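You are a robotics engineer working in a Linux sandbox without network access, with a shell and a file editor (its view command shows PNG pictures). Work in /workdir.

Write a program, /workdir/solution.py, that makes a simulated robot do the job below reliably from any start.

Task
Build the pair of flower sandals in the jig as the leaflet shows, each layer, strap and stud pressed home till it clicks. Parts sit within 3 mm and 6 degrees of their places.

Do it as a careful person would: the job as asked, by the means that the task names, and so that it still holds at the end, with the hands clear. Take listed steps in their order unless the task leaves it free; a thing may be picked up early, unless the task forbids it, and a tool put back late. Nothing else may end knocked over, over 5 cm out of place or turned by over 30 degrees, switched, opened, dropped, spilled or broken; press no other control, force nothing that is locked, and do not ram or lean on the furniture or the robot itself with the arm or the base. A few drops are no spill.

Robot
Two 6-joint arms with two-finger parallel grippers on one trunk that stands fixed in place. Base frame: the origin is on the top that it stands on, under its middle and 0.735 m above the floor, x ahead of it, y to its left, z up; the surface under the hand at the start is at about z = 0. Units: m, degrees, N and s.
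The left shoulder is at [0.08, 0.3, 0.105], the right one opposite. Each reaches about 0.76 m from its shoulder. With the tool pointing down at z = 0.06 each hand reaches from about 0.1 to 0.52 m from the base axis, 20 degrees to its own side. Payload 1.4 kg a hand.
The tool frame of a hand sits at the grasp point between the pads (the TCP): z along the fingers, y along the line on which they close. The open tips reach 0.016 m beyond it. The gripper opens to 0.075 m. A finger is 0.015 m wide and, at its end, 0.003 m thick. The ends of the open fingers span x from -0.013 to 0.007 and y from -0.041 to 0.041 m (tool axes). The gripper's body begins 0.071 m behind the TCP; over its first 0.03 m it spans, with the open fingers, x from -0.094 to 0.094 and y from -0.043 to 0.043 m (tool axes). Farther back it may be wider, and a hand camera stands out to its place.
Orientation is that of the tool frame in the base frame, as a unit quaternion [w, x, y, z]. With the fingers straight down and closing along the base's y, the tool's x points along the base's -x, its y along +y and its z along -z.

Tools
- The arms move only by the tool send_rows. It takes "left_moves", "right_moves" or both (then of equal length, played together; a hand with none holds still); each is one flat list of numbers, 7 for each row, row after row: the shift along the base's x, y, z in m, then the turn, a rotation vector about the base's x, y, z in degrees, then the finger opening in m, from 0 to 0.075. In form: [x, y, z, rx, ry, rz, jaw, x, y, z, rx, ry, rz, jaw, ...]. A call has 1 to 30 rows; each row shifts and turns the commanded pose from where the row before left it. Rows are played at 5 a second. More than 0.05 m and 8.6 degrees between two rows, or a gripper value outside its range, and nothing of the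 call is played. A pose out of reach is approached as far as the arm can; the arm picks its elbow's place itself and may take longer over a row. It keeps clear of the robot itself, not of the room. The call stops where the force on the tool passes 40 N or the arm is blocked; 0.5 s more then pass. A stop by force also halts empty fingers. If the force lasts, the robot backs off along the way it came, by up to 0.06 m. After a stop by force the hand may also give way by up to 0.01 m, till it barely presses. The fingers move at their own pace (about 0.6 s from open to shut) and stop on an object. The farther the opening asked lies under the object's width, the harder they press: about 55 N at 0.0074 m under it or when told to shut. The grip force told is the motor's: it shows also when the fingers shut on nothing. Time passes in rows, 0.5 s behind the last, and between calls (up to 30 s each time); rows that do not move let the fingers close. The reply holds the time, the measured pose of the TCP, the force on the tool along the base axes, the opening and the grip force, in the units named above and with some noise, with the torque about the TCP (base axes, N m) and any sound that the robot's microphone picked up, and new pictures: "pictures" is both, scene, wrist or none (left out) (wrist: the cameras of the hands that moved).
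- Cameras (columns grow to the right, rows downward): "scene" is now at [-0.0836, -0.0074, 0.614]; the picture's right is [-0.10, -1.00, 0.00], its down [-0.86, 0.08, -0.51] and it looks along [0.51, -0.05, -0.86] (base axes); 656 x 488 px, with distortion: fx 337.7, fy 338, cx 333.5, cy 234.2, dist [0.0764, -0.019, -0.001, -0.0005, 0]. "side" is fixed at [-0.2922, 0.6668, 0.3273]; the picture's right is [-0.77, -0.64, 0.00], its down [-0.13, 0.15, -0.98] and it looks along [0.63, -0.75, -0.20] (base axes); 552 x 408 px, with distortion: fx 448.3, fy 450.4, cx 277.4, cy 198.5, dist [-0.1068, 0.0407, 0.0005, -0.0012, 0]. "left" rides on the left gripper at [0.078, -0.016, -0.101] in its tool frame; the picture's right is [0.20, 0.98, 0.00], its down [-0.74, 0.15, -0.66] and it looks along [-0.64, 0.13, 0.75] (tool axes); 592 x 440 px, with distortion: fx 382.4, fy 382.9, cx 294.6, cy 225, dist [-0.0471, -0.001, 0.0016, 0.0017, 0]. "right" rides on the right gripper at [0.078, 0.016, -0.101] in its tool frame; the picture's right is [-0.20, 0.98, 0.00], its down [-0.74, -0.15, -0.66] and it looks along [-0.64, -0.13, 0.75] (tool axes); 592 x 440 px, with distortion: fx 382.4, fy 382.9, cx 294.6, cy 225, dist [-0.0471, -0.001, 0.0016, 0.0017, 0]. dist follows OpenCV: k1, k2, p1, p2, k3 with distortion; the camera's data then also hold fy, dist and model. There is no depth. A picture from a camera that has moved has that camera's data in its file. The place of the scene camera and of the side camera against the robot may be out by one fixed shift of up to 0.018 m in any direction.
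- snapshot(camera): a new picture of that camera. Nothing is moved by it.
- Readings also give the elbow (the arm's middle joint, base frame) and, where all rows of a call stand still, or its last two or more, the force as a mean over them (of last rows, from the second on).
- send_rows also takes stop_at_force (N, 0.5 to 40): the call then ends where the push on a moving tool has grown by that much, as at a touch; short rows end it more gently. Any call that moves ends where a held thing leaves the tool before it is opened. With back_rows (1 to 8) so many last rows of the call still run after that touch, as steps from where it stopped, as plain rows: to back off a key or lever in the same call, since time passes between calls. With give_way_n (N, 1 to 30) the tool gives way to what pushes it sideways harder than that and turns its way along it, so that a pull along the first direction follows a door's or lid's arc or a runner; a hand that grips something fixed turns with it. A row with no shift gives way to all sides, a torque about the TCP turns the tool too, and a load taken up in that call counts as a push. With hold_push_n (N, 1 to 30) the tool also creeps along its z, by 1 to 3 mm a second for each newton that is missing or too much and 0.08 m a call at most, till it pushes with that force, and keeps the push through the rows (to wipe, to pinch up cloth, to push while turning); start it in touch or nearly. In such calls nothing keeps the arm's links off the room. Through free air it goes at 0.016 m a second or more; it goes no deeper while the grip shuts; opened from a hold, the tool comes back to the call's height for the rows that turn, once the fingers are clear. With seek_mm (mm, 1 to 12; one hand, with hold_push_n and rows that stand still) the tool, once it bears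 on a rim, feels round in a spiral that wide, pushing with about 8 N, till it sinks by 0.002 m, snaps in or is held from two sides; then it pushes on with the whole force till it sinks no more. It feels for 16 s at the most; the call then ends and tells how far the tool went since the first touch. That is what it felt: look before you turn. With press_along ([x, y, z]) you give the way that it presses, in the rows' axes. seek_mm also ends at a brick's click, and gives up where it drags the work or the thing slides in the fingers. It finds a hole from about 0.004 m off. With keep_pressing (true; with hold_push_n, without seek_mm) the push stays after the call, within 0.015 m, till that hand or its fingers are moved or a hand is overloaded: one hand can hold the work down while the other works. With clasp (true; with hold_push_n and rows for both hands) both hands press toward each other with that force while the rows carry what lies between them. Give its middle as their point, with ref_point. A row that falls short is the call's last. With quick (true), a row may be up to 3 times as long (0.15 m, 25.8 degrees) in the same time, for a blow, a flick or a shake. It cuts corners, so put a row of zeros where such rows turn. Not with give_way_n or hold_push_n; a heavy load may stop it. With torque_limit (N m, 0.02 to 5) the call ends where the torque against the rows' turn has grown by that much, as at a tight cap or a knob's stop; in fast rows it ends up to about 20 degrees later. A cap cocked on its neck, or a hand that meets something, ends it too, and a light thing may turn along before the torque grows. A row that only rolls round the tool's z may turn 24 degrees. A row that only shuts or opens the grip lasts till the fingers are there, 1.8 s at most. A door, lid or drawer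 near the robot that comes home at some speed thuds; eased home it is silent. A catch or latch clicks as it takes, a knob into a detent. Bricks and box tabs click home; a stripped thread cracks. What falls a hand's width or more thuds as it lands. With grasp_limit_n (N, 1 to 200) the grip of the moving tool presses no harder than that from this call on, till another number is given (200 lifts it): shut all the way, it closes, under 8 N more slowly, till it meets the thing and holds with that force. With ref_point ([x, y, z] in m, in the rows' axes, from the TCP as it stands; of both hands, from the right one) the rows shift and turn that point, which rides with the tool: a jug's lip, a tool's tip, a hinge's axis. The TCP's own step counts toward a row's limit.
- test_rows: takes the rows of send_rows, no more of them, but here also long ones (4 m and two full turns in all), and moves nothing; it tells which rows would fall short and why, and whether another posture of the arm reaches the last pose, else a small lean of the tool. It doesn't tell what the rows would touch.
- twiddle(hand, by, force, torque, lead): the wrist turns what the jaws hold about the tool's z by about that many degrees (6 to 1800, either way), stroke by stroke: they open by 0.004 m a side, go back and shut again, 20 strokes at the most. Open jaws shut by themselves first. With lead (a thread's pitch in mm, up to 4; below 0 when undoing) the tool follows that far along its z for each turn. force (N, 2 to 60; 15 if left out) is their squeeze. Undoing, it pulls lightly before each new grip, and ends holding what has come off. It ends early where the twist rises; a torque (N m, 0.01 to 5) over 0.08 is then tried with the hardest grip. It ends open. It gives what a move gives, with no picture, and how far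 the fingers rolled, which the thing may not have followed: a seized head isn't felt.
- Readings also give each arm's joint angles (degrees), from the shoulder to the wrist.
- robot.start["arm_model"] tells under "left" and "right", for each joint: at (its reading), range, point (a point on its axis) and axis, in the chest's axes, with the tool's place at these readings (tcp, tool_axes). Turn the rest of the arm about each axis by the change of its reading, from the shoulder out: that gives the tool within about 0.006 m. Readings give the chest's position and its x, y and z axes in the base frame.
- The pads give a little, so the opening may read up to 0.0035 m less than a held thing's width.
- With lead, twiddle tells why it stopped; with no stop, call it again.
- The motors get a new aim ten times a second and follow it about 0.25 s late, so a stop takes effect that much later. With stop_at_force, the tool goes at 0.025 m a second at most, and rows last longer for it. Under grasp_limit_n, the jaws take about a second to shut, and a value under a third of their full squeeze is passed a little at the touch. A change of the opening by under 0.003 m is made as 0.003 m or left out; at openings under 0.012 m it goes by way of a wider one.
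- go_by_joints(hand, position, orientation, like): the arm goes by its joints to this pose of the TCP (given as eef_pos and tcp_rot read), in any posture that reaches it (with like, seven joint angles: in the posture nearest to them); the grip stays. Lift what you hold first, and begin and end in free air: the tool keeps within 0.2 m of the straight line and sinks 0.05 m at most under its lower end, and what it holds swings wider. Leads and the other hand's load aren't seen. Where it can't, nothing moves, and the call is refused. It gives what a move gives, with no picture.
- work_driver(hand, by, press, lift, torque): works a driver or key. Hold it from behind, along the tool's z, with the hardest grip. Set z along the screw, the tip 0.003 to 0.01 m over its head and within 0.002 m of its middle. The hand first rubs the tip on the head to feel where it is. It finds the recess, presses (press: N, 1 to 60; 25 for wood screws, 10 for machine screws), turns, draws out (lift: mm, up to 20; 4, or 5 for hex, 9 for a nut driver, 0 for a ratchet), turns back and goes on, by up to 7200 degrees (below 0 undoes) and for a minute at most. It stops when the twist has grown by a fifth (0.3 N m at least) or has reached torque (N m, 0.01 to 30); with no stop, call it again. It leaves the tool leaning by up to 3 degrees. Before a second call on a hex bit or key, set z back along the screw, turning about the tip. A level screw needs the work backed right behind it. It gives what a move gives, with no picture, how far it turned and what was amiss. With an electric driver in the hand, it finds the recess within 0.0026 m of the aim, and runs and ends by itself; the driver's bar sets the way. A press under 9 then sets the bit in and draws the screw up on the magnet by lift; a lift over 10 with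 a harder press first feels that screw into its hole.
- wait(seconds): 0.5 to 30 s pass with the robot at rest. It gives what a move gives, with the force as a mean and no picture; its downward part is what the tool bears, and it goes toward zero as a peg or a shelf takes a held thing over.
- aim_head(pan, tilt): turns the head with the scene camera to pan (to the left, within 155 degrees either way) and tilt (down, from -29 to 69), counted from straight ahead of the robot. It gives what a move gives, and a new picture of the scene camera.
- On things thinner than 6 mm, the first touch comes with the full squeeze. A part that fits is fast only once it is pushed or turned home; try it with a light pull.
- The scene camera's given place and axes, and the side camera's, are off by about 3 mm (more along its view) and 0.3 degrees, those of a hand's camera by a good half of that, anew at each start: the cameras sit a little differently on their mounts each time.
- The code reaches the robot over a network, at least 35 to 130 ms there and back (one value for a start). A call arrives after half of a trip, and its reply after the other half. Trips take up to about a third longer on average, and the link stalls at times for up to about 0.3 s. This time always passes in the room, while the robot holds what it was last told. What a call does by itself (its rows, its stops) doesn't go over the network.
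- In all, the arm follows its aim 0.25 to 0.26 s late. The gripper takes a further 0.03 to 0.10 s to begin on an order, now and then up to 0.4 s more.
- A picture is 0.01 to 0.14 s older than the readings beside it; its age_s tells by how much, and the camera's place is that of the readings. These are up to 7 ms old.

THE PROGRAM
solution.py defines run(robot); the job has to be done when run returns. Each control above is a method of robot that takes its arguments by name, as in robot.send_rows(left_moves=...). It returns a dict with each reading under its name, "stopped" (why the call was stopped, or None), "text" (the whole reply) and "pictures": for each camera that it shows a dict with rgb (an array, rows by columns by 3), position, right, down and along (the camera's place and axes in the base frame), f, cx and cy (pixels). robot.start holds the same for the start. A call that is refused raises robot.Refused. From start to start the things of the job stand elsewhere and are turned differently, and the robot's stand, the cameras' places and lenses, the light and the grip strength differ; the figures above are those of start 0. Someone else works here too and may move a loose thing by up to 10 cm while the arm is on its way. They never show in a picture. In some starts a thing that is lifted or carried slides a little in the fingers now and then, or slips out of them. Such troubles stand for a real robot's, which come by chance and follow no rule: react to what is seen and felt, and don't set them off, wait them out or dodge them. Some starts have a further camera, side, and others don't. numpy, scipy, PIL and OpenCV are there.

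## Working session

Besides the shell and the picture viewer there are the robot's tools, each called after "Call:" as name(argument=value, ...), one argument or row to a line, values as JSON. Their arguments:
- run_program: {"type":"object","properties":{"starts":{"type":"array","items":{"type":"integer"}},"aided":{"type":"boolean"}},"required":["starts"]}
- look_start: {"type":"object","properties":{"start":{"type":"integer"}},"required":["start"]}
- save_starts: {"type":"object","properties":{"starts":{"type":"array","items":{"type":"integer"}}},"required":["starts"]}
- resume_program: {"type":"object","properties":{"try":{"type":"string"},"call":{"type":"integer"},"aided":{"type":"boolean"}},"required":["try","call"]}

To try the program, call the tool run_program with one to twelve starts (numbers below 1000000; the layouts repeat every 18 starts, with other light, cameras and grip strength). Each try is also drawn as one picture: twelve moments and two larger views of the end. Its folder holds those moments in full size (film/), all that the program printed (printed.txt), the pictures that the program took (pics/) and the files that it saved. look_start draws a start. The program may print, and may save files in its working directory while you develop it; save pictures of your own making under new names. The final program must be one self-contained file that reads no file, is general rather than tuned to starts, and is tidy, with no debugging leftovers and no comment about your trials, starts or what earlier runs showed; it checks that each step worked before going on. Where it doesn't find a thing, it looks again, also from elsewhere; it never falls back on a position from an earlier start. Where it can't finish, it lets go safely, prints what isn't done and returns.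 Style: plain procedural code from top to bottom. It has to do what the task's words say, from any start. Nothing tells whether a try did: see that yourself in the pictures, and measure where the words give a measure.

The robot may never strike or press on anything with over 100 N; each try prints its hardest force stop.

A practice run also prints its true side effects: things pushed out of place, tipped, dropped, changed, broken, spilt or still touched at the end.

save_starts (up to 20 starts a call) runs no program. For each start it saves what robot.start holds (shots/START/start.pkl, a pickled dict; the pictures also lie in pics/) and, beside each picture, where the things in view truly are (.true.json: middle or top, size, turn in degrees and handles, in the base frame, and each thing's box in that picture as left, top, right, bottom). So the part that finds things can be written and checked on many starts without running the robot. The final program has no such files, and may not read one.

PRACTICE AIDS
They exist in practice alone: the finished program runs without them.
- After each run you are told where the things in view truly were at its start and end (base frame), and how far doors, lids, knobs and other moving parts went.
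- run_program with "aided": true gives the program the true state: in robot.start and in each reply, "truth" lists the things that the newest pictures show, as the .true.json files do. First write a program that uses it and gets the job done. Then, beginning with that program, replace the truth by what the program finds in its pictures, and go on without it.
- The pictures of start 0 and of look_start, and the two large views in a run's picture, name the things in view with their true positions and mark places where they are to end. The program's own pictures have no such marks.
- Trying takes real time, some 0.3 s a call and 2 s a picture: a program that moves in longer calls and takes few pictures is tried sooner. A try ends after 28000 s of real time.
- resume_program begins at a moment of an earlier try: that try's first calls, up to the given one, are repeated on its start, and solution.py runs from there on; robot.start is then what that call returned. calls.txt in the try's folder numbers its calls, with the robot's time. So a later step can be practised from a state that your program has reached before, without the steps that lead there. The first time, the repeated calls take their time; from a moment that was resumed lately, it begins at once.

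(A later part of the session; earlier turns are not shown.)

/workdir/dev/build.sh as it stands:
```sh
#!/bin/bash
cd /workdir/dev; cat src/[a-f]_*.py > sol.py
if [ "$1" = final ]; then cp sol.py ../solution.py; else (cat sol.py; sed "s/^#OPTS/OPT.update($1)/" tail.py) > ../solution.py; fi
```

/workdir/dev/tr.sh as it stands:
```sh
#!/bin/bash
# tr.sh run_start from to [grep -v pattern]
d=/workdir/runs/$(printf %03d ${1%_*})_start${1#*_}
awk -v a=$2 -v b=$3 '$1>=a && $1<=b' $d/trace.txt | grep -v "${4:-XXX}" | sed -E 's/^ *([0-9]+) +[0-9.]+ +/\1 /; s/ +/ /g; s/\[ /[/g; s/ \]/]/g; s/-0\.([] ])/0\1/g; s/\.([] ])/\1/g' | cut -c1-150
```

Call:
run_program(
  starts=[64,58,59,60,61,62],
  aided=true,
)

```text
start 64: the program ran to its end; ended at 2258 s after 1211 calls; force stops 0; side effects: none; picture: runs/034_start64/film.png
truly, at the start (base frame, m): left tread sole middle [0.162, 0.118, 0.007], turned -132.0 degrees; heel cushion middle [0.48, -0.079, 0.007], turned -158.0 degrees; strap flower middle [0.569, 0.275, 0.003], turned -142.0 degrees; right tread sole middle [0.221, -0.154, 0.007], turned 0.0 degrees; heel cushion middle [0.281, 0.149, 0.007], turned 29.0 degrees; strap flower middle [0.451, 0.11, 0.003], turned 144.0 degrees; left midsole middle [0.444, 0.19, 0.009], turned 178.0 degrees; left footbed middle [0.238, 0.288, 0.016], turned 17.0 degrees; left toe strap middle [0.423, 0.289, 0.011], turned 38.0 degrees; left instep strap middle [0.393, 0.368, 0.011], turned -16.0 degrees; flower stud middle [0.182, -0.015, 0.006], turned 167.0 degrees; right midsole middle [0.465, -0.16, 0.009], turned 0.0 degrees; right footbed middle [0.318, -0.247, 0.016], turned 1.0 degrees; right toe strap middle [0.548, -0.259, 0.011], turned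 163.0 degrees; right instep strap middle [0.43, -0.323, 0.011], turned 163.0 degrees; flower stud middle [0.456, 0.043, 0.006], turned -134.0 degrees
truly, at the end (base frame, m): left tread sole middle [0.305, 0.057, 0.021], turned 1.0 degrees; heel cushion middle [0.258, -0.038, 0.036], turned -41.0 degrees; strap flower middle [0.332, 0.057, 0.075], turned 146.0 degrees; right tread sole middle [0.306, -0.036, 0.021], turned 1.0 degrees; heel cushion middle [0.257, 0.057, 0.036], turned -65.0 degrees; strap flower middle [0.333, -0.035, 0.075], turned 146.0 degrees; left midsole middle [0.305, 0.057, 0.031], turned 1.0 degrees; left footbed middle [0.305, 0.057, 0.039], turned 1.0 degrees; left toe strap middle [0.332, 0.057, 0.06], turned 1.0 degrees; left instep strap middle [0.289, 0.059, 0.059], turned 1.0 degrees; flower stud middle [0.333, -0.035, 0.084], turned -54.0 degrees; right midsole middle [0.306, -0.036, 0.031], turned 1.0 degrees; right footbed middle [0.306, -0.036, 0.039], turned 1.0 degrees; right toe strap middle [0.333, -0.035, 0.06], turned 1.0 degrees; right instep strap middle [0.29, -0.039, 0.059], turned 1.0 degrees; flower stud middle [0.332, 0.057, 0.084], turned 80.0 degrees
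the left toe strap is not where it was
the fingers missed the left toe strap
the left toe strap needs another grasp
the left toe strap can be neither grasped nor pushed clear
the fingers missed the left toe strap
the left toe strap is not where it was
drop left stud
drop right stud
Both sandals are built.

start 58: the program ran to its end; ended at 1685 s after 941 calls; force stops 0; side effects: none; picture: runs/034_start58/film.png
truly, at the start (base frame, m): left tread sole middle [0.134, -0.001, 0.007], turned -131.0 degrees; heel cushion middle [0.431, -0.163, 0.007], turned 69.0 degrees; strap flower middle [0.427, -0.237, 0.003], turned 153.0 degrees; right tread sole middle [0.222, -0.317, 0.007], turned 0.0 degrees; heel cushion middle [0.245, 0.014, 0.007], turned 44.0 degrees; strap flower middle [0.534, -0.412, 0.003], turned -133.0 degrees; left midsole middle [0.41, 0.029, 0.009], turned -5.0 degrees; left footbed middle [0.181, 0.169, 0.016], turned -15.0 degrees; left toe strap middle [0.389, 0.191, 0.011], turned -5.0 degrees; left instep strap middle [0.502, 0.142, 0.011], turned 16.0 degrees; flower stud middle [0.442, 0.131, 0.006], turned 174.0 degrees; right midsole middle [0.396, -0.31, 0.009], turned 1.0 degrees; right footbed middle [0.235, -0.41, 0.016], turned 0.0 degrees; right toe strap middle [0.317, -0.523, 0.011], turned 37.0 degrees; right instep strap middle [0.438, -0.456, 0.011], turned 15.0 degrees; flower stud middle [0.377, -0.129, 0.006], turned -134.0 degrees
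truly, at the end (base frame, m): left tread sole middle [0.256, -0.094, 0.021], turned -1.0 degrees; heel cushion middle [0.208, -0.186, 0.036], turned -58.0 degrees; strap flower middle [0.283, -0.096, 0.075], turned -69.0 degrees; right tread sole middle [0.256, -0.186, 0.021], turned 1.0 degrees; heel cushion middle [0.208, -0.093, 0.036], turned 106.0 degrees; strap flower middle [0.283, -0.186, 0.075], turned -70.0 degrees; left midsole middle [0.256, -0.094, 0.031], turned -1.0 degrees; left footbed middle [0.256, -0.094, 0.039], turned -1.0 degrees; left toe strap middle [0.283, -0.095, 0.06], turned -1.0 degrees; left instep strap middle [0.24, -0.091, 0.059], turned -1.0 degrees; flower stud middle [0.283, -0.095, 0.084], turned -50.0 degrees; right midsole middle [0.256, -0.186, 0.031], turned 1.0 degrees; right footbed middle [0.256, -0.186, 0.039], turned 0.0 degrees; right toe strap middle [0.284, -0.185, 0.06], turned 1.0 degrees; right instep strap middle [0.241, -0.188, 0.059], turned 1.0 degrees; flower stud middle [0.284, -0.185, 0.084], turned 28.0 degrees
the left tread is not where it was
drop left cushion
drop right cushion
drop left flower
drop right flower
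drop left stud
drop right stud
Both sandals are built.

start 59: the program ran to its end; ended at 1337 s after 817 calls; force stops 0; side effects: none; picture: runs/034_start59/film.png
truly, at the start (base frame, m): left tread sole middle [0.247, 0.131, 0.007], turned 1.0 degrees; heel cushion middle [0.593, 0.253, 0.007], turned 130.0 degrees; strap flower middle [0.478, 0.061, 0.003], turned -164.0 degrees; right tread sole middle [0.233, -0.197, 0.007], turned -14.0 degrees; heel cushion middle [0.45, -0.326, 0.007], turned -107.0 degrees; strap flower middle [0.461, -0.004, 0.003], turned -106.0 degrees; left midsole middle [0.443, 0.131, 0.009], turned 0.0 degrees; left footbed middle [0.256, 0.252, 0.016], turned 17.0 degrees; left toe strap middle [0.45, 0.229, 0.011], turned 167.0 degrees; left instep strap middle [0.499, 0.301, 0.011], turned -2.0 degrees; flower stud middle [0.477, -0.126, 0.006], turned -166.0 degrees; right midsole middle [0.451, -0.206, 0.009], turned 1.0 degrees; right footbed middle [0.334, -0.321, 0.016], turned -11.0 degrees; right toe strap middle [0.601, -0.405, 0.011], turned -127.0 degrees; right instep strap middle [0.542, -0.295, 0.011], turned -123.0 degrees; flower stud middle [0.51, -0.124, 0.006], turned 3.0 degrees
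truly, at the end (base frame, m): left tread sole middle [0.305, 0.005, 0.021], turned 1.0 degrees; heel cushion middle [0.256, 0.006, 0.036], turned 107.0 degrees; strap flower middle [0.333, 0.005, 0.075], turned -144.0 degrees; right tread sole middle [0.305, -0.085, 0.021], turned -1.0 degrees; heel cushion middle [0.257, -0.086, 0.036], turned -104.0 degrees; strap flower middle [0.332, -0.085, 0.075], turned -144.0 degrees; left midsole middle [0.305, 0.005, 0.031], turned 0.0 degrees; left footbed middle [0.305, 0.005, 0.039], turned 0.0 degrees; left toe strap middle [0.333, 0.005, 0.06], turned 0.0 degrees; left instep strap middle [0.29, 0.008, 0.059], turned 0.0 degrees; flower stud middle [0.333, -0.085, 0.084], turned -165.0 degrees; right midsole middle [0.305, -0.085, 0.031], turned 0.0 degrees; right footbed middle [0.305, -0.085, 0.039], turned 0.0 degrees; right toe strap middle [0.333, -0.085, 0.06], turned 0.0 degrees; right instep strap middle [0.29, -0.088, 0.059], turned 0.0 degrees; flower stud middle [0.333, 0.005, 0.084], turned -43.0 degrees
drop left cushion
drop right stud
Both sandals are built.

start 60: the program ran to its end; ended at 1557 s after 918 calls; force stops 0; side effects: none; picture: runs/034_start60/film.png
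truly, at the start (base frame, m): left tread sole middle [0.182, 0.086, 0.007], turned 33.0 degrees; heel cushion middle [0.477, -0.082, 0.007], turned -55.0 degrees; strap flower middle [0.455, -0.005, 0.003], turned 28.0 degrees; right tread sole middle [0.23, -0.211, 0.007], turned -2.0 degrees; heel cushion middle [0.485, -0.132, 0.007], turned 9.0 degrees; strap flower middle [0.526, -0.416, 0.003], turned 180.0 degrees; left midsole middle [0.411, 0.133, 0.009], turned -13.0 degrees; left footbed middle [0.205, 0.223, 0.016], turned -8.0 degrees; left toe strap middle [0.465, 0.258, 0.011], turned 96.0 degrees; left instep strap middle [0.375, 0.23, 0.011], turned 87.0 degrees; flower stud middle [0.168, -0.138, 0.006], turned -39.0 degrees; right midsole middle [0.465, -0.21, 0.009], turned 0.0 degrees; right footbed middle [0.249, -0.303, 0.016], turned 1.0 degrees; right toe strap middle [0.237, -0.398, 0.011], turned -7.0 degrees; right instep strap middle [0.454, -0.324, 0.011], turned 84.0 degrees; flower stud middle [0.504, -0.299, 0.006], turned 91.0 degrees
truly, at the end (base frame, m): left tread sole middle [0.305, 0.006, 0.021], turned 0.0 degrees; heel cushion middle [0.257, -0.087, 0.036], turned -172.0 degrees; strap flower middle [0.332, 0.006, 0.075], turned -1.0 degrees; right tread sole middle [0.306, -0.085, 0.021], turned 1.0 degrees; heel cushion middle [0.257, 0.006, 0.036], turned 41.0 degrees; strap flower middle [0.334, -0.085, 0.075], turned -143.0 degrees; left midsole middle [0.305, 0.006, 0.031], turned 0.0 degrees; left footbed middle [0.305, 0.006, 0.039], turned 0.0 degrees; left toe strap middle [0.332, 0.005, 0.06], turned -1.0 degrees; left instep strap middle [0.289, 0.008, 0.059], turned -1.0 degrees; flower stud middle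 [0.333, -0.085, 0.084], turned -96.0 degrees; right midsole middle [0.306, -0.085, 0.031], turned 1.0 degrees; right footbed middle [0.306, -0.085, 0.039], turned 2.0 degrees; right toe strap middle [0.333, -0.085, 0.06], turned 1.0 degrees; right instep strap middle [0.291, -0.088, 0.059], turned 2.0 degrees; flower stud middle [0.332, 0.005, 0.084], turned 104.0 degrees
drop left flower
the left flower is not where it was
drop right flower
drop left stud
drop right stud
Both sandals are built.

start 61: the program ran to its end; ended at 1909 s after 1029 calls; force stops 0; side effects: none; picture: runs/034_start61/film.png
truly, at the start (base frame, m): left tread sole middle [0.182, 0.116, 0.007], turned 154.0 degrees; heel cushion middle [0.325, 0.329, 0.007], turned 173.0 degrees; strap flower middle [0.525, 0.227, 0.003], turned 119.0 degrees; right tread sole middle [0.266, -0.201, 0.007], turned -174.0 degrees; heel cushion middle [0.416, -0.105, 0.007], turned 144.0 degrees; strap flower middle [0.492, -0.347, 0.003], turned -59.0 degrees; left midsole middle [0.43, 0.117, 0.009], turned -6.0 degrees; left footbed middle [0.276, 0.229, 0.016], turned 0.0 degrees; left toe strap middle [0.258, 0.313, 0.011], turned -147.0 degrees; left instep strap middle [0.438, 0.249, 0.011], turned -131.0 degrees; flower stud middle [0.481, -0.049, 0.006], turned -153.0 degrees; right midsole middle [0.453, -0.206, 0.009], turned -3.0 degrees; right footbed middle [0.275, -0.297, 0.016], turned 1.0 degrees; right toe strap middle [0.592, -0.369, 0.011], turned -17.0 degrees; right instep strap middle [0.274, -0.407, 0.011], turned -3.0 degrees; flower stud middle [0.451, 0.018, 0.006], turned -74.0 degrees
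truly, at the end (base frame, m): left tread sole middle [0.305, 0.005, 0.021], turned -1.0 degrees; heel cushion middle [0.257, 0.006, 0.036], turned -88.0 degrees; strap flower middle [0.332, 0.005, 0.075], turned 71.0 degrees; right tread sole middle [0.305, -0.085, 0.021], turned 0.0 degrees; heel cushion middle [0.256, -0.086, 0.036], turned -107.0 degrees; strap flower middle [0.332, -0.085, 0.075], turned -2.0 degrees; left midsole middle [0.305, 0.005, 0.031], turned -1.0 degrees; left footbed middle [0.305, 0.005, 0.039], turned -1.0 degrees; left toe strap middle [0.332, 0.005, 0.06], turned -1.0 degrees; left instep strap middle [0.289, 0.008, 0.059], turned -1.0 degrees; flower stud middle [0.332, -0.085, 0.084], turned -164.0 degrees; right midsole middle [0.305, -0.085, 0.031], turned 0.0 degrees; right footbed middle [0.305, -0.085, 0.039], turned 0.0 degrees; right toe strap middle [0.332, -0.085, 0.06], turned -1.0 degrees; right instep strap middle [0.289, -0.088, 0.059], turned -1.0 degrees; flower stud middle [0.332, 0.005, 0.084], turned 96.0 degrees
drop right cushion
the left toe strap slipped out of the fingers
drop left stud
drop right stud
Both sandals are built.

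start 62: the program ran to its end; ended at 1856 s after 1022 calls; force stops 0; side effects: none; picture: runs/034_start62/film.png
truly, at the start (base frame, m): left tread sole middle [0.159, 0.084, 0.007], turned 45.0 degrees; heel cushion middle [0.437, 0.206, 0.007], turned 36.0 degrees; strap flower middle [0.504, -0.048, 0.003], turned 170.0 degrees; right tread sole middle [0.141, -0.137, 0.007], turned 147.0 degrees; heel cushion middle [0.589, -0.354, 0.007], turned -109.0 degrees; strap flower middle [0.478, -0.102, 0.003], turned -92.0 degrees; left midsole middle [0.465, 0.13, 0.009], turned 0.0 degrees; left footbed middle [0.321, 0.278, 0.016], turned -23.0 degrees; left toe strap middle [0.297, 0.123, 0.011], turned 176.0 degrees; left instep strap middle [0.549, 0.198, 0.011], turned -85.0 degrees; flower stud middle [0.51, 0.005, 0.006], turned 153.0 degrees; right midsole middle [0.437, -0.213, 0.009], turned 0.0 degrees; right footbed middle [0.203, -0.337, 0.016], turned 14.0 degrees; right toe strap middle [0.373, -0.298, 0.011], turned 21.0 degrees; right instep strap middle [0.482, -0.298, 0.011], turned 166.0 degrees; flower stud middle [0.45, 0.015, 0.006], turned 46.0 degrees
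truly, at the end (base frame, m): left tread sole middle [0.306, 0.006, 0.021], turned 0.0 degrees; heel cushion middle [0.258, 0.007, 0.036], turned 160.0 degrees; strap flower middle [0.332, -0.086, 0.075], turned 73.0 degrees; right tread sole middle [0.305, -0.086, 0.021], turned 0.0 degrees; heel cushion middle [0.257, -0.087, 0.036], turned 31.0 degrees; strap flower middle [0.333, 0.006, 0.075], turned -143.0 degrees; left midsole middle [0.306, 0.006, 0.031], turned 1.0 degrees; left footbed middle [0.306, 0.006, 0.039], turned 1.0 degrees; left toe strap middle [0.333, 0.006, 0.06], turned 0.0 degrees; left instep strap middle [0.29, 0.008, 0.059], turned 1.0 degrees; flower stud middle [0.333, 0.006, 0.084], turned -6.0 degrees; right midsole middle [0.305, -0.086, 0.031], turned 0.0 degrees; right footbed middle [0.305, -0.086, 0.039], turned 1.0 degrees; right toe strap middle [0.332, -0.085, 0.06], turned 1.0 degrees; right instep strap middle [0.289, -0.088, 0.059], turned 2.0 degrees; flower stud middle [0.332, -0.085, 0.084], turned -9.0 degrees
the right tread slipped out of the fingers
drop left cushion
the right toe strap is not where it was
drop right stud
Both sandals are built.
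```

```bash
cd /workdir/dev && n=$(grep -m1 "fit_part left toe" /workdir/runs/034_start64/trace.txt | awk '{print $1}'); m=$(grep -m1 "fit_part right toe" /workdir/runs/034_start64/trace.txt | awk '{print $1}'); echo $n $m; bash tr.sh 34_64 $n $m "guess\| fit jig\| fit tread\| plan \| aim \| push \|fingers.*0\.[0-9]$\|back_off\|deliver" | sed -E 's/ z \[[^]]*\]//' | cut -c1-150 | head -120
```

```text
332 702
332 fit footbed 1 q=0.94 n=211 [-0.3 0 0.7 0.3 0 0.1]
332 misfit 1 0.34
332 inspect True clicked True truth [307 -37 39] yaw 1.0 tilt 0 | mine [310.3 -44.1 35]
332 fit_part left toe strap
332 pick left toe strap left grip [16.9 0 -2.4 149.2 0 100.7] seating False
334 travel right [0 -25 62 70 0 0] 0.1s
335 travel left [6.7 17.8 98 57.2 21 45.8] 0.1s
336 go [-0.2 0.4 0.3 0.2 -0.1 -0.1] z 62.9 F [-1.9 -0.7 -0.3]
337 fit toe strap 1 q=0.70 n=152 [-1.3 -2.2 -0.3 0.2 -0.2 -0.7]
337 located [104.7 291.5 11.4 103.2 -33.4 97.2] truth [423 289 11] yaw 38.0 tilt 91 | mine [414.7 294 11.8]
338 go [0 0 -0.8 0 0 0.1] z 42.0 F [0.3 0.3 0.5]
339 fit toe strap 1 q=0.69 n=152 [0 0.3 -0.5 0.3 -0.3 0.7]
339 located [104.7 291.8 11.2 103.6 -33 97.7] truth [423 289 11] yaw 38.0 tilt 91 | mine [414.7 294.3 11.8]
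340 go [0.7 0.3 -0.3 0.3 0 0.2] z 31.0 F [2.6 0.6 0.5]
341 go [0 0.2 -0.5 -0.1 0 0.2] z 28.1 F [0.1 0.6 -0.2]
342 fingers 0 -> 54.1 34.7
343 go [-1.2 0.6 0.7 0 0 0] z 60.0 F [0.4 -0.1 -0.2]
344 fit toe strap 1 q=0.65 n=113 [-0.8 -0.2 -0.2 -0.3 0.6 -0.4]
344 fit toe strap 1 q=0.63 n=113 [-1.8 -0.5 0.7 -0.4 1.4 0.6]
344 put_down [-174.1 -101.3 12.6 93.4 -45.6 85.7] [-174.1 -101.3 11.8 93.4 -45.6 85.7]
345 travel left [-75.8 16.2 101.3 41 1.8 -17.9] 0.1s
346 fit toe strap 1 q=0.72 n=111 [-0.6 -0.1 -0.2 0.6 0 0.8]
346 fit toe strap 1 q=0.70 n=115 [-2.7 -0.6 1.6 0.2 2.2 1.9]
347 go [0.8 1.6 -2.1 0.2 -0.2 0.2] z 37.0 F [1.4 -2.5 0.4]
348 fit toe strap 1 q=0.72 n=113 [-0.9 -0.1 0 0.1 0.1 -0.2]
348 fit toe strap 1 q=0.70 n=112 [-1.8 -0.3 0.8 0.1 1.2 0.8]
349 go [-0.3 0 -0.3 0 0.3 -0.4] z 29.0 F [0.7 -0.2 2.9]
351 go [-0.3 0.2 1.7 0 0 0] z 63.3 F [-0.2 0.6 -0.1]
351 pick left toe strap right grip [14.7 0 11.3 81.7 0 160.4] seating False
353 travel left [0 -25 62 70 0 0] 0.1s
354 travel right [25.5 -5.3 140.5 58.8 -35.5 84.6] 0.1s
355 go [0.4 -1.1 1.1 -0.2 -0.3 0.4] z 59.3 F [2.7 0.3 -0.4]
356 fit toe strap 1 q=0.79 n=146 [0.4 1.2 0.6 0 0.2 0.6]
356 located [-173.7 -100 12.4 94 -45 86] truth [142 -105 11] yaw 22.0 tilt 91 | mine [136.3 -97.5 11.8]
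357 go [0.4 -0.9 -0.7 0 0.1 0.1] z 40.0 F [0.6 0.7 1.1]
358 fit toe strap 1 q=0.81 n=145 [-0.5 0 0 0.1 0.2 0.1]
358 located [-174.2 -100 11.7 94.1 -45.1 86] truth [142 -105 11] yaw 22.0 tilt 91 | mine [135.8 -97.5 11.8]
359 go [-0.8 0.4 0.9 0.1 0 0] z 28.9 F [-0.4 -0.4 1.5]
360 go [-0.1 0.5 0.1 0.1 0 0.1] z 26.1 F [0.2 -0.3 -0.3]
361 fingers 0 -> 54.1 33.7
362 go [0.5 -0.1 0.2 0 0 0.1] z 58.1 F [-0.7 0.5 -1.1]
363 fit toe strap 1 q=0.90 n=127 [-0.3 0 -0.3 0 0.1 0.4]
363 put_down [-175.5 11.6 7.6 -2.1 -3.6 -60] [-175.5 11.6 6 0 0 -60]
365 travel right [58.3 -3.9 134.9 21.4 -42.5 -48.6] 0.1s
366 fit toe strap 1 q=0.91 n=127 [-0.5 -0.1 -0.2 0 0.2 0.3]
367 go [0.3 -1.1 -0.3 0 0 -0.1] z 27.4 F [0.4 0.1 -0.2]
368 fit toe strap 1 q=0.91 n=127 [-0.3 0 -0.3 0 0.1 0.3]
370 go [0 0.1 0.5 -0.1 0 -0.2] z 19.4 F [0.6 1.2 -1]
372 go [-0.1 0.5 0.6 0.2 0.1 0.2] z 50.5 F [0 0.2 -1.5]
372 pick left toe strap left grip [1.5 0 19 0 0 0] seating True
373 travel right [0 -25 62 70 0 0] 0.1s
374 travel left [-72 14.6 102.4 64.7 1.3 -11.8] 0.1s
375 go [-0.6 -1.6 0.5 -0.2 0 -0.2] z 60.0 F [-0.2 -0.5 0.9]
376 fit toe strap 1 q=0.15 n=121 [12.1 8.9 0 0 0 -8.9]
376 TROUBLE locate the left toe strap is not where it was
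377 fit_part left toe strap
377 search left toe strap
377 survey array(32, 3)
378 travel left [0 -25 62 70 0 0] 0.0s
379 travel right [58 -3.4 100.5 78.2 -19.7 28] 0.1s
381 identify 0.6s
381 left toe strap [-237.8 -57.3 6 0 0 -57.1]
381 right toe strap [251.6 -254.9 11.8 44.9 -84.4 54.4]
381 left instep strap [90.6 376.2 10.7 63.5 -70.3 48.8]
381 right instep strap [132.2 -320.8 10.8 47.3 -84.7 61.1]
381 left flower [264.3 266.6 0 0.1 -0.1 2.4]
381 right flower [146.1 101.4 0 0 0.1 72.7]
381 left stud [150.7 33.7 0 0 0 -0.4]
381 right stud [-122.5 -25.1 0 0 0 -0.2]
381 pick left toe strap right grip [13.4 10.5 26.2 45.6 48.7 22.3] seating False
383 travel right [43.4 -22.6 155.9 25.6 -42.5 78.2] 0.0s
384 go [0.9 -0.4 -0.2 -0.3 0 0] z 68.5 F [0.7 1.1 -0.8]
385 fit toe strap 1 q=0.78 n=107 [0.7 0.1 0.1 -0.2 0 -0.3]
385 located [-237.2 -57.2 6.1 -0.2 -0.1 -57.5] truth [69 -48 24] yaw -58.0 tilt 0 | mine [72.8 -54.7 6]
386 go [0.4 0.3 -3.2 -0.2 -0.1 -0.1] z 49.3 F [0.3 -0.2 0.4]
387 fit toe strap 1 q=0.74 n=103 [-1.3 0.2 0.4 -0.2 0 0.3]
387 located [-238.4 -57 6.4 -0.1 -0.1 -57.2] truth [69 -48 24] yaw -58.0 tilt 0 | mine [71.6 -54.5 6]
389 go [0.7 -3.7 -6.6 -2.1 -0.9 -0.2] z 39.6 F [1.9 -0.2 8.3]
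391 go [2.2 -4.5 -6 -1.9 -1 -0.6] z 36.9 F [1.7 -2.2 17.8]
392 TROUBLE pick the fingers missed the left toe strap
395 go [-0.6 0.8 -0.1 0.3 -0.2 -0.1] z 43.1 F [-1 -0.4 -0.2]
395 fit_part left toe strap
395 pick left toe strap right grip [13.4 10.5 26.2 45.6 48.7 22.3] seating False
397 travel right [43.6 -22.7 156 25.4 -42.4 78.5] 0.3s
398 go [1.1 -0.1 -0.5 -0.1 -0.3 0.1] z 68.5 F [-0.6 -0.7 -0.2]
399 fit toe strap 1 q=0.64 n=118 [-7.8 17 -0.7 0 -0.1 -0.7]
399 located [-246.2 -40 5.3 0.1 -0.1 -57.8] truth [61 -31 24] yaw -58.0 tilt 0 | mine [63.8 -37.5 6]
399 TROUBLE pick the left toe strap needs another grasp
401 go [-0.1 -0.5 0.5 0.1 0.2 0.2] z 91.9 F [-1.4 1.1 -2]
401 fit_part left toe strap
401 shove left toe strap
401 TROUBLE plan_shove the left toe strap can be neither grasped nor pushed clear
403 go [-0.1 0.2 0.9 0.1 0 0.1] z 114.5 F [-0.9 -0.1 -1.3]
403 fit_part left toe strap
403 search left toe strap
403 survey array(116, 3)
404 travel right [0 -25 62 70 0 0] 0.3s
405 travel left [-41.9 -3.3 114.5 75.3 42.7 -5.5] 0.4s
407 travel left [-61.1 19.9 84.9 79.1 20.6 -13.3] 0.1s
409 travel left [-56.9 -25.7 134.1 51.5 27.3 -64.3] 0.1s
410 identify 1.0s
410 left toe strap [-244.2 -42.5 6 0 0 -57.2]
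410 right toe strap [251.6 -254.9 11.8 44.9 -84.4 54.4]
410 left instep strap [90.6 376.2 10.7 63.5 -70.3 48.8]
410 right instep strap [132.2 -320.8 10.8 47.3 -84.7 61.1]
410 left flower [264.3 266.6 0 0.1 -0.1 2.4]
410 right flower [146.1 101.4 0 0 0.1 72.7]
410 left stud [150.7 33.7 0 0 0 -0.4]
410 right stud [-122.5 -25.1 0 0 0 -0.2]
410 shove left toe strap
412 travel left [-76.7 18 103.3 58.1 17.4 -97.2] 0.3s
413 go [0.2 0.3 0.5 -0.2 0.1 -0.1] z 55.6 F [-0.5 1.3 0.7]
414 fit toe strap 1 q=0.65 n=43 [-0.8 0.3 -0.2 0 0 -0.4]
414 located [-245 -42.2 5.8 0 0 -57.6] truth [61 -31 24] yaw -58.0 tilt 0 | mine [65 -39.7 6]
415 go [-1.1 -0.5 0 0.2 -0.4 0] z 28.6 F [1.2 -0.3 0.3]
416 go [0.4 0.6 -0.4 -0.1 0.2 0] z 20.7 F [-1.2 3.5 -0.4]
418 go [-0.2 -0.4 0.1 -0.2 -0.1 0] z 53.6 F [-0.7 -0.2 -1.2]
418 search left toe strap
418 survey array(157, 3)
420 travel left [-60.8 -20.2 118.1 69.9 12.3 -66.4] 0.5s
```

```bash
cd /workdir/dev && cp -r src src_034 && ./build.sh final && cp ../solution.py final_035.py && cd .. && wc -l solution.py && awk 'length>125{print FILENAME": "FNR" "length}' solution.py; python - <<'E'
import ast,re
s=open('/workdir/solution.py').read(); t=ast.parse(s)
names=[n.name for n in t.body if isinstance(n,(ast.FunctionDef,ast.ClassDef))]
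for n in t.body:
    if isinstance(n,ast.Assign):
        for x in ast.walk(n.targets[0]):
            if isinstance(x,ast.Name): names.append(x.id)
    if isinstance(n,(ast.Import,ast.ImportFrom)): names+=[a.asname or a.name for a in n.names]
print('unused',[n for n in names if len(re.findall(r'\b'+n+r'\b',s))<2]); print('dups',{n for n in names if names.count(n)>1})
for f in t.body:
    if isinstance(f,ast.FunctionDef):
        st={x.id for x in ast.walk(f) if isinstance(x,ast.Name) and isinstance(x.ctx,ast.Store)}|{a.arg for a in f.args.args}
        ld={x.id for x in ast.walk(f) if isinstance(x,ast.Name) and isinstance(x.ctx,ast.Load)}
        if st-ld-{'_'}: print(f.name,st-ld-{'_'})
import builtins
allld={x.id for x in ast.walk(t) if isinstance(x,ast.Name) and isinstance(x.ctx,ast.Load)}
allst={x.id for x in ast.walk(t) if isinstance(x,ast.Name) and isinstance(x.ctx,ast.Store)}|{a.arg for a in ast.walk(t) if isinstance(a,ast.arg)}|set(names)|set(dir(builtins))|{x.name for x in ast.walk(t) if isinstance(x,(ast.FunctionDef,ast.ExceptHandler))}
print('undefined',allld-allst)
E
grep -n -i "truth\|open(\|pickle\|imwrite\|imread\|trial\|debug\|start [0-9]\|earlier\|TODO" solution.py; grep -n "print(" solution.py; grep -n "^ *#" solution.py | cut -c1-150 | sed -n 1,80p
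```

```text
2020 solution.py
unused ['run']
dups set()
undefined set()
1016:        print(trouble)
1876:        print(trouble)
1885:            print(trouble)
2013:        print(trouble)
2018:        print(trouble)
2020:    print('Not done: ' + ', '.join(undone) if undone else 'Both sandals are built.')
22:# The leaflet's steps. on, seat: what carries the part, and its place there on the left sandal.
23:# entry: how far above its seat it begins to engage. turns: how many ways round it fits.
24:# width: the opening of the fingers on it. top: its height where it can be pressed.
38:# Straps: outer and inner (half span, height), width along the foot, half the distance of the tabs.
56:# The bench round the jig, as boxes (x from, x to, y from, y to, height) to keep clear of.
63:# A finger's sections along the tool's z: z, x by the camera, x away from it, y inside, y outside at both.
73:# An arm's errors: six joint offsets, two wrist sags, its foot's shift and lean, the tool's shift and lean.
86:# ---------------------------------------------------------------- poses
158:# ---------------------------------------------------------------- the arms' kinematics
237:# ---------------------------------------------------------------- the shapes of things
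387:# ---------------------------------------------------------------- fitting shapes to pictures
608:        # Blur makes all outlines look a little wider or narrower: that is solved for too, and dropped.
616:# ---------------------------------------------------------------- calibration
686:# ---------------------------------------------------------------- keeping clear
790:# ---------------------------------------------------------------- moving
887:# ---------------------------------------------------------------- finding things
889:# Tests on log(red / green) and log(blue / green), both counted from the table's.
1181:        # Its ends look alike: take the way round that it has had to turn less for.
1370:# ---------------------------------------------------------------- planning grasps and regrasps
1592:# ---------------------------------------------------------------- handling parts
1634:    # A stud is too small to show its depth or its lean.
1844:            # A strap looks the same from both ends, but clicks only one way round.
1946:# ---------------------------------------------------------------- the job
```

Call:
run_program(
  starts=[100,101,102,103,104,105],
)

```text
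start 100: the program ran to its end; ended at 1241 s after 743 calls; force stops 0; side effects: none; picture: runs/035_start100/film.png
truly, at the start (base frame, m): left tread sole middle [0.162, 0.118, 0.007], turned -132.0 degrees; heel cushion middle [0.48, -0.079, 0.007], turned -158.0 degrees; strap flower middle [0.569, 0.275, 0.003], turned -142.0 degrees; right tread sole middle [0.221, -0.154, 0.007], turned 0.0 degrees; heel cushion middle [0.281, 0.149, 0.007], turned 29.0 degrees; strap flower middle [0.451, 0.11, 0.003], turned 144.0 degrees; left midsole middle [0.444, 0.19, 0.009], turned 178.0 degrees; left footbed middle [0.238, 0.288, 0.016], turned 17.0 degrees; left toe strap middle [0.423, 0.289, 0.011], turned 38.0 degrees; left instep strap middle [0.393, 0.368, 0.011], turned -16.0 degrees; flower stud middle [0.182, -0.015, 0.006], turned 167.0 degrees; right midsole middle [0.465, -0.16, 0.009], turned 0.0 degrees; right footbed middle [0.318, -0.247, 0.016], turned 1.0 degrees; right toe strap middle [0.548, -0.259, 0.011], turned 163.0 degrees; right instep strap middle [0.43, -0.323, 0.011], turned 163.0 degrees; flower stud middle [0.456, 0.043, 0.006], turned -134.0 degrees
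truly, at the end (base frame, m): left tread sole middle [0.305, 0.056, 0.021], turned 0.0 degrees; heel cushion middle [0.258, -0.038, 0.036], turned -73.0 degrees; strap flower middle [0.333, -0.036, 0.075], turned 144.0 degrees; right tread sole middle [0.306, -0.037, 0.021], turned 1.0 degrees; heel cushion middle [0.257, 0.056, 0.036], turned -161.0 degrees; strap flower middle [0.333, 0.056, 0.075], turned 145.0 degrees; left midsole middle [0.305, 0.056, 0.031], turned 0.0 degrees; left footbed middle [0.305, 0.056, 0.039], turned 0.0 degrees; left toe strap middle [0.333, 0.055, 0.06], turned 0.0 degrees; left instep strap middle [0.29, 0.058, 0.059], turned 0.0 degrees; flower stud middle [0.334, -0.037, 0.084], turned -151.0 degrees; right midsole middle [0.306, -0.037, 0.031], turned 1.0 degrees; right footbed middle [0.306, -0.037, 0.039], turned 0.0 degrees; right toe strap middle [0.334, -0.037, 0.06], turned 0.0 degrees; right instep strap middle [0.291, -0.039, 0.059], turned 1.0 degrees; flower stud middle [0.333, 0.055, 0.084], turned -177.0 degrees
Both sandals are built.

start 101: the program ran to its end; ended at 1228 s after 772 calls; force stops 0; side effects: none; picture: runs/035_start101/film.png
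truly, at the start (base frame, m): left tread sole middle [0.25, -0.158, 0.007], turned 1.0 degrees; heel cushion middle [0.463, -0.321, 0.007], turned -30.0 degrees; strap flower middle [0.458, 0.006, 0.003], turned 73.0 degrees; right tread sole middle [0.281, -0.495, 0.007], turned -159.0 degrees; heel cushion middle [0.613, -0.633, 0.007], turned 155.0 degrees; strap flower middle [0.438, -0.372, 0.003], turned -92.0 degrees; left midsole middle [0.465, -0.17, 0.009], turned 0.0 degrees; left footbed middle [0.285, -0.07, 0.016], turned 0.0 degrees; left toe strap middle [0.466, -0.082, 0.011], turned -20.0 degrees; left instep strap middle [0.104, -0.008, 0.011], turned -100.0 degrees; flower stud middle [0.367, 0.031, 0.006], turned 57.0 degrees; right midsole middle [0.437, -0.481, 0.009], turned -92.0 degrees; right footbed middle [0.25, -0.627, 0.016], turned -9.0 degrees; right toe strap middle [0.449, -0.613, 0.011], turned -90.0 degrees; right instep strap middle [0.337, -0.727, 0.011], turned -172.0 degrees; flower stud middle [0.35, -0.165, 0.006], turned -10.0 degrees
truly, at the end (base frame, m): left tread sole middle [0.305, -0.295, 0.021], turned 0.0 degrees; heel cushion middle [0.255, -0.294, 0.036], turned -145.0 degrees; strap flower middle [0.332, -0.296, 0.075], turned -1.0 degrees; right tread sole middle [0.304, -0.386, 0.021], turned 0.0 degrees; heel cushion middle [0.255, -0.385, 0.036], turned -85.0 degrees; strap flower middle [0.332, -0.387, 0.075], turned -145.0 degrees; left midsole middle [0.305, -0.295, 0.031], turned -1.0 degrees; left footbed middle [0.305, -0.295, 0.039], turned -1.0 degrees; left toe strap middle [0.332, -0.296, 0.06], turned -1.0 degrees; left instep strap middle [0.289, -0.292, 0.059], turned -1.0 degrees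; flower stud middle [0.332, -0.386, 0.084], turned 149.0 degrees; right midsole middle [0.304, -0.386, 0.031], turned -1.0 degrees; right footbed middle [0.304, -0.386, 0.039], turned 0.0 degrees; right toe strap middle [0.332, -0.386, 0.06], turned 0.0 degrees; right instep strap middle [0.289, -0.389, 0.059], turned 0.0 degrees; flower stud middle [0.332, -0.296, 0.084], turned -102.0 degrees
the right stud is not where it was
Both sandals are built.

start 102: the program ran to its end; ended at 1316 s after 774 calls; force stops 0; side effects: none; picture: runs/035_start102/film.png
truly, at the start (base frame, m): left tread sole middle [0.285, 0.03, 0.007], turned 0.0 degrees; heel cushion middle [0.485, -0.039, 0.007], turned 76.0 degrees; strap flower middle [0.46, -0.204, 0.003], turned -92.0 degrees; right tread sole middle [0.279, -0.31, 0.007], turned 0.0 degrees; heel cushion middle [0.478, -0.119, 0.007], turned -19.0 degrees; strap flower middle [0.133, -0.05, 0.003], turned -67.0 degrees; left midsole middle [0.458, 0.042, 0.009], turned 2.0 degrees; left footbed middle [0.331, 0.145, 0.016], turned 0.0 degrees; left toe strap middle [0.481, 0.14, 0.011], turned 2.0 degrees; left instep strap middle [0.378, 0.224, 0.011], turned -11.0 degrees; flower stud middle [0.442, 0.2, 0.006], turned 38.0 degrees; right midsole middle [0.455, -0.306, 0.009], turned -1.0 degrees; right footbed middle [0.188, -0.422, 0.016], turned -4.0 degrees; right toe strap middle [0.635, -0.437, 0.011], turned 120.0 degrees; right instep strap middle [0.388, -0.537, 0.011], turned 111.0 degrees; flower stud middle [0.457, -0.367, 0.006], turned 108.0 degrees
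truly, at the end (base frame, m): left tread sole middle [0.305, -0.094, 0.021], turned -1.0 degrees; heel cushion middle [0.257, -0.187, 0.036], turned -1.0 degrees; strap flower middle [0.333, -0.186, 0.075], turned -143.0 degrees; right tread sole middle [0.306, -0.186, 0.021], turned 1.0 degrees; heel cushion middle [0.256, -0.093, 0.036], turned 10.0 degrees; strap flower middle [0.332, -0.095, 0.075], turned -1.0 degrees; left midsole middle [0.305, -0.094, 0.031], turned -1.0 degrees; left footbed middle [0.305, -0.094, 0.039], turned -1.0 degrees; left toe strap middle [0.333, -0.095, 0.06], turned -2.0 degrees; left instep strap middle [0.29, -0.091, 0.059], turned -1.0 degrees; flower stud middle [0.333, -0.095, 0.084], turned -22.0 degrees; right midsole middle [0.306, -0.186, 0.031], turned 0.0 degrees; right footbed middle [0.306, -0.186, 0.039], turned 1.0 degrees; right toe strap middle [0.333, -0.186, 0.06], turned 1.0 degrees; right instep strap middle [0.29, -0.189, 0.059], turned 1.0 degrees; flower stud middle [0.333, -0.186, 0.084], turned 161.0 degrees
Both sandals are built.

start 103: the program ran to its end; ended at 1490 s after 876 calls; force stops 0; side effects: none; picture: runs/035_start103/film.png
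truly, at the start (base frame, m): left tread sole middle [0.282, 0.122, 0.007], turned -4.0 degrees; heel cushion middle [0.489, 0.026, 0.007], turned -62.0 degrees; strap flower middle [0.454, -0.079, 0.003], turned 101.0 degrees; right tread sole middle [0.281, -0.209, 0.007], turned 2.0 degrees; heel cushion middle [0.171, 0.03, 0.007], turned -117.0 degrees; strap flower middle [0.466, -0.42, 0.003], turned 72.0 degrees; left midsole middle [0.465, 0.13, 0.009], turned 0.0 degrees; left footbed middle [0.28, 0.261, 0.016], turned -4.0 degrees; left toe strap middle [0.572, 0.245, 0.011], turned 25.0 degrees; left instep strap middle [0.475, 0.205, 0.011], turned -45.0 degrees; flower stud middle [0.492, 0.066, 0.006], turned -105.0 degrees; right midsole middle [0.461, -0.207, 0.009], turned -3.0 degrees; right footbed middle [0.313, -0.337, 0.016], turned -28.0 degrees; right toe strap middle [0.556, -0.322, 0.011], turned -122.0 degrees; right instep strap middle [0.447, -0.29, 0.011], turned -98.0 degrees; flower stud middle [0.498, -0.373, 0.006], turned -52.0 degrees
truly, at the end (base frame, m): left tread sole middle [0.306, 0.007, 0.021], turned 0.0 degrees; heel cushion middle [0.257, 0.007, 0.036], turned -154.0 degrees; strap flower middle [0.334, -0.085, 0.075], turned -71.0 degrees; right tread sole middle [0.307, -0.086, 0.021], turned -1.0 degrees; heel cushion middle [0.258, -0.086, 0.036], turned -72.0 degrees; strap flower middle [0.334, 0.007, 0.075], turned -142.0 degrees; left midsole middle [0.306, 0.007, 0.031], turned 0.0 degrees; left footbed middle [0.306, 0.007, 0.039], turned 1.0 degrees; left toe strap middle [0.333, 0.007, 0.06], turned 1.0 degrees; left instep strap middle [0.29, 0.009, 0.059], turned 1.0 degrees; flower stud middle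 [0.333, 0.007, 0.084], turned -134.0 degrees; right midsole middle [0.307, -0.086, 0.031], turned -1.0 degrees; right footbed middle [0.307, -0.086, 0.039], turned 0.0 degrees; right toe strap middle [0.334, -0.086, 0.06], turned -1.0 degrees; right instep strap middle [0.291, -0.088, 0.059], turned 0.0 degrees; flower stud middle [0.334, -0.086, 0.084], turned 8.0 degrees
the left tread slipped out of the fingers
the left tread can be neither grasped nor pushed clear
the jig cannot be made out
Both sandals are built.

start 104: the program ran to its end; ended at 1278 s after 760 calls; force stops 0; side effects: none; picture: runs/035_start104/film.png
truly, at the start (base frame, m): left tread sole middle [0.168, 0.067, 0.007], turned -137.0 degrees; heel cushion middle [0.2, 0.338, 0.007], turned 174.0 degrees; strap flower middle [0.459, -0.128, 0.003], turned 136.0 degrees; right tread sole middle [0.196, -0.169, 0.007], turned -33.0 degrees; heel cushion middle [0.468, -0.276, 0.007], turned -85.0 degrees; strap flower middle [0.564, -0.343, 0.003], turned 80.0 degrees; left midsole middle [0.43, 0.113, 0.009], turned -5.0 degrees; left footbed middle [0.239, 0.233, 0.016], turned 3.0 degrees; left toe strap middle [0.436, 0.23, 0.011], turned 176.0 degrees; left instep strap middle [0.569, 0.223, 0.011], turned -120.0 degrees; flower stud middle [0.45, -0.011, 0.006], turned 170.0 degrees; right midsole middle [0.444, -0.203, 0.009], turned 0.0 degrees; right footbed middle [0.212, -0.327, 0.016], turned 24.0 degrees; right toe strap middle [0.49, -0.364, 0.011], turned -156.0 degrees; right instep strap middle [0.412, -0.384, 0.011], turned 36.0 degrees; flower stud middle [0.327, -0.165, 0.006], turned 59.0 degrees
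truly, at the end (base frame, m): left tread sole middle [0.306, 0.005, 0.021], turned 0.0 degrees; heel cushion middle [0.257, 0.005, 0.036], turned 99.0 degrees; strap flower middle [0.333, -0.086, 0.075], turned -1.0 degrees; right tread sole middle [0.306, -0.087, 0.021], turned -1.0 degrees; heel cushion middle [0.256, -0.086, 0.036], turned -58.0 degrees; strap flower middle [0.332, 0.005, 0.075], turned 143.0 degrees; left midsole middle [0.306, 0.005, 0.031], turned 0.0 degrees; left footbed middle [0.306, 0.005, 0.039], turned 0.0 degrees; left toe strap middle [0.333, 0.005, 0.06], turned 0.0 degrees; left instep strap middle [0.29, 0.008, 0.059], turned 0.0 degrees; flower stud middle [0.333, 0.005, 0.084], turned 156.0 degrees; right midsole middle [0.306, -0.087, 0.031], turned 0.0 degrees; right footbed middle [0.306, -0.087, 0.039], turned -1.0 degrees; right toe strap middle [0.333, -0.087, 0.06], turned -1.0 degrees; right instep strap middle [0.29, -0.089, 0.059], turned -1.0 degrees; flower stud middle [0.333, -0.087, 0.084], turned 43.0 degrees
the right midsole is not where it was
Both sandals are built.

start 105: the program ran to its end; ended at 1691 s after 895 calls; force stops 0; side effects: none; picture: runs/035_start105/film.png
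truly, at the start (base frame, m): left tread sole middle [0.162, -0.006, 0.007], turned -179.0 degrees; heel cushion middle [0.492, 0.181, 0.007], turned -15.0 degrees; strap flower middle [0.49, -0.073, 0.003], turned -91.0 degrees; right tread sole middle [0.241, -0.323, 0.007], turned -2.0 degrees; heel cushion middle [0.149, -0.133, 0.007], turned 77.0 degrees; strap flower middle [0.448, -0.509, 0.003], turned -11.0 degrees; left midsole middle [0.433, 0.051, 0.009], turned 8.0 degrees; left footbed middle [0.172, 0.151, 0.016], turned -15.0 degrees; left toe strap middle [0.41, 0.199, 0.011], turned 174.0 degrees; left instep strap middle [0.548, 0.177, 0.011], turned 76.0 degrees; flower stud middle [0.417, 0.129, 0.006], turned 0.0 degrees; right midsole middle [0.436, -0.323, 0.009], turned 10.0 degrees; right footbed middle [0.267, -0.454, 0.016], turned -7.0 degrees; right toe strap middle [0.434, -0.228, 0.011], turned 39.0 degrees; right instep strap middle [0.56, -0.428, 0.011], turned 179.0 degrees; flower stud middle [0.532, -0.487, 0.006], turned 135.0 degrees
truly, at the end (base frame, m): left tread sole middle [0.306, -0.095, 0.021], turned 0.0 degrees; heel cushion middle [0.257, -0.186, 0.036], turned 104.0 degrees; strap flower middle [0.333, -0.095, 0.075], turned -73.0 degrees; right tread sole middle [0.305, -0.185, 0.021], turned 1.0 degrees; heel cushion middle [0.257, -0.095, 0.036], turned 164.0 degrees; strap flower middle [0.332, -0.185, 0.075], turned -72.0 degrees; left midsole middle [0.306, -0.095, 0.031], turned 0.0 degrees; left footbed middle [0.306, -0.095, 0.039], turned -1.0 degrees; left toe strap middle [0.333, -0.095, 0.06], turned -1.0 degrees; left instep strap middle [0.29, -0.092, 0.059], turned -1.0 degrees; flower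 stud middle [0.333, -0.095, 0.084], turned 31.0 degrees; right midsole middle [0.305, -0.185, 0.031], turned 1.0 degrees; right footbed middle [0.305, -0.185, 0.039], turned 1.0 degrees; right toe strap middle [0.332, -0.184, 0.06], turned 1.0 degrees; right instep strap middle [0.289, -0.187, 0.059], turned 1.0 degrees; flower stud middle [0.332, -0.184, 0.084], turned -149.0 degrees
the left tread is not where it was
the left instep strap slipped out of the fingers
the left instep strap slipped out of the fingers
Both sandals are built.
```

```bash
cd /workdir && cmp solution.py dev/final_035.py && echo same && ls runs | tail -8 && cp runs/035_start105/film.png view/a.png
```

```text
same
034_start62
034_start64
035_start100
035_start101
035_start102
035_start103
035_start104
035_start105
```

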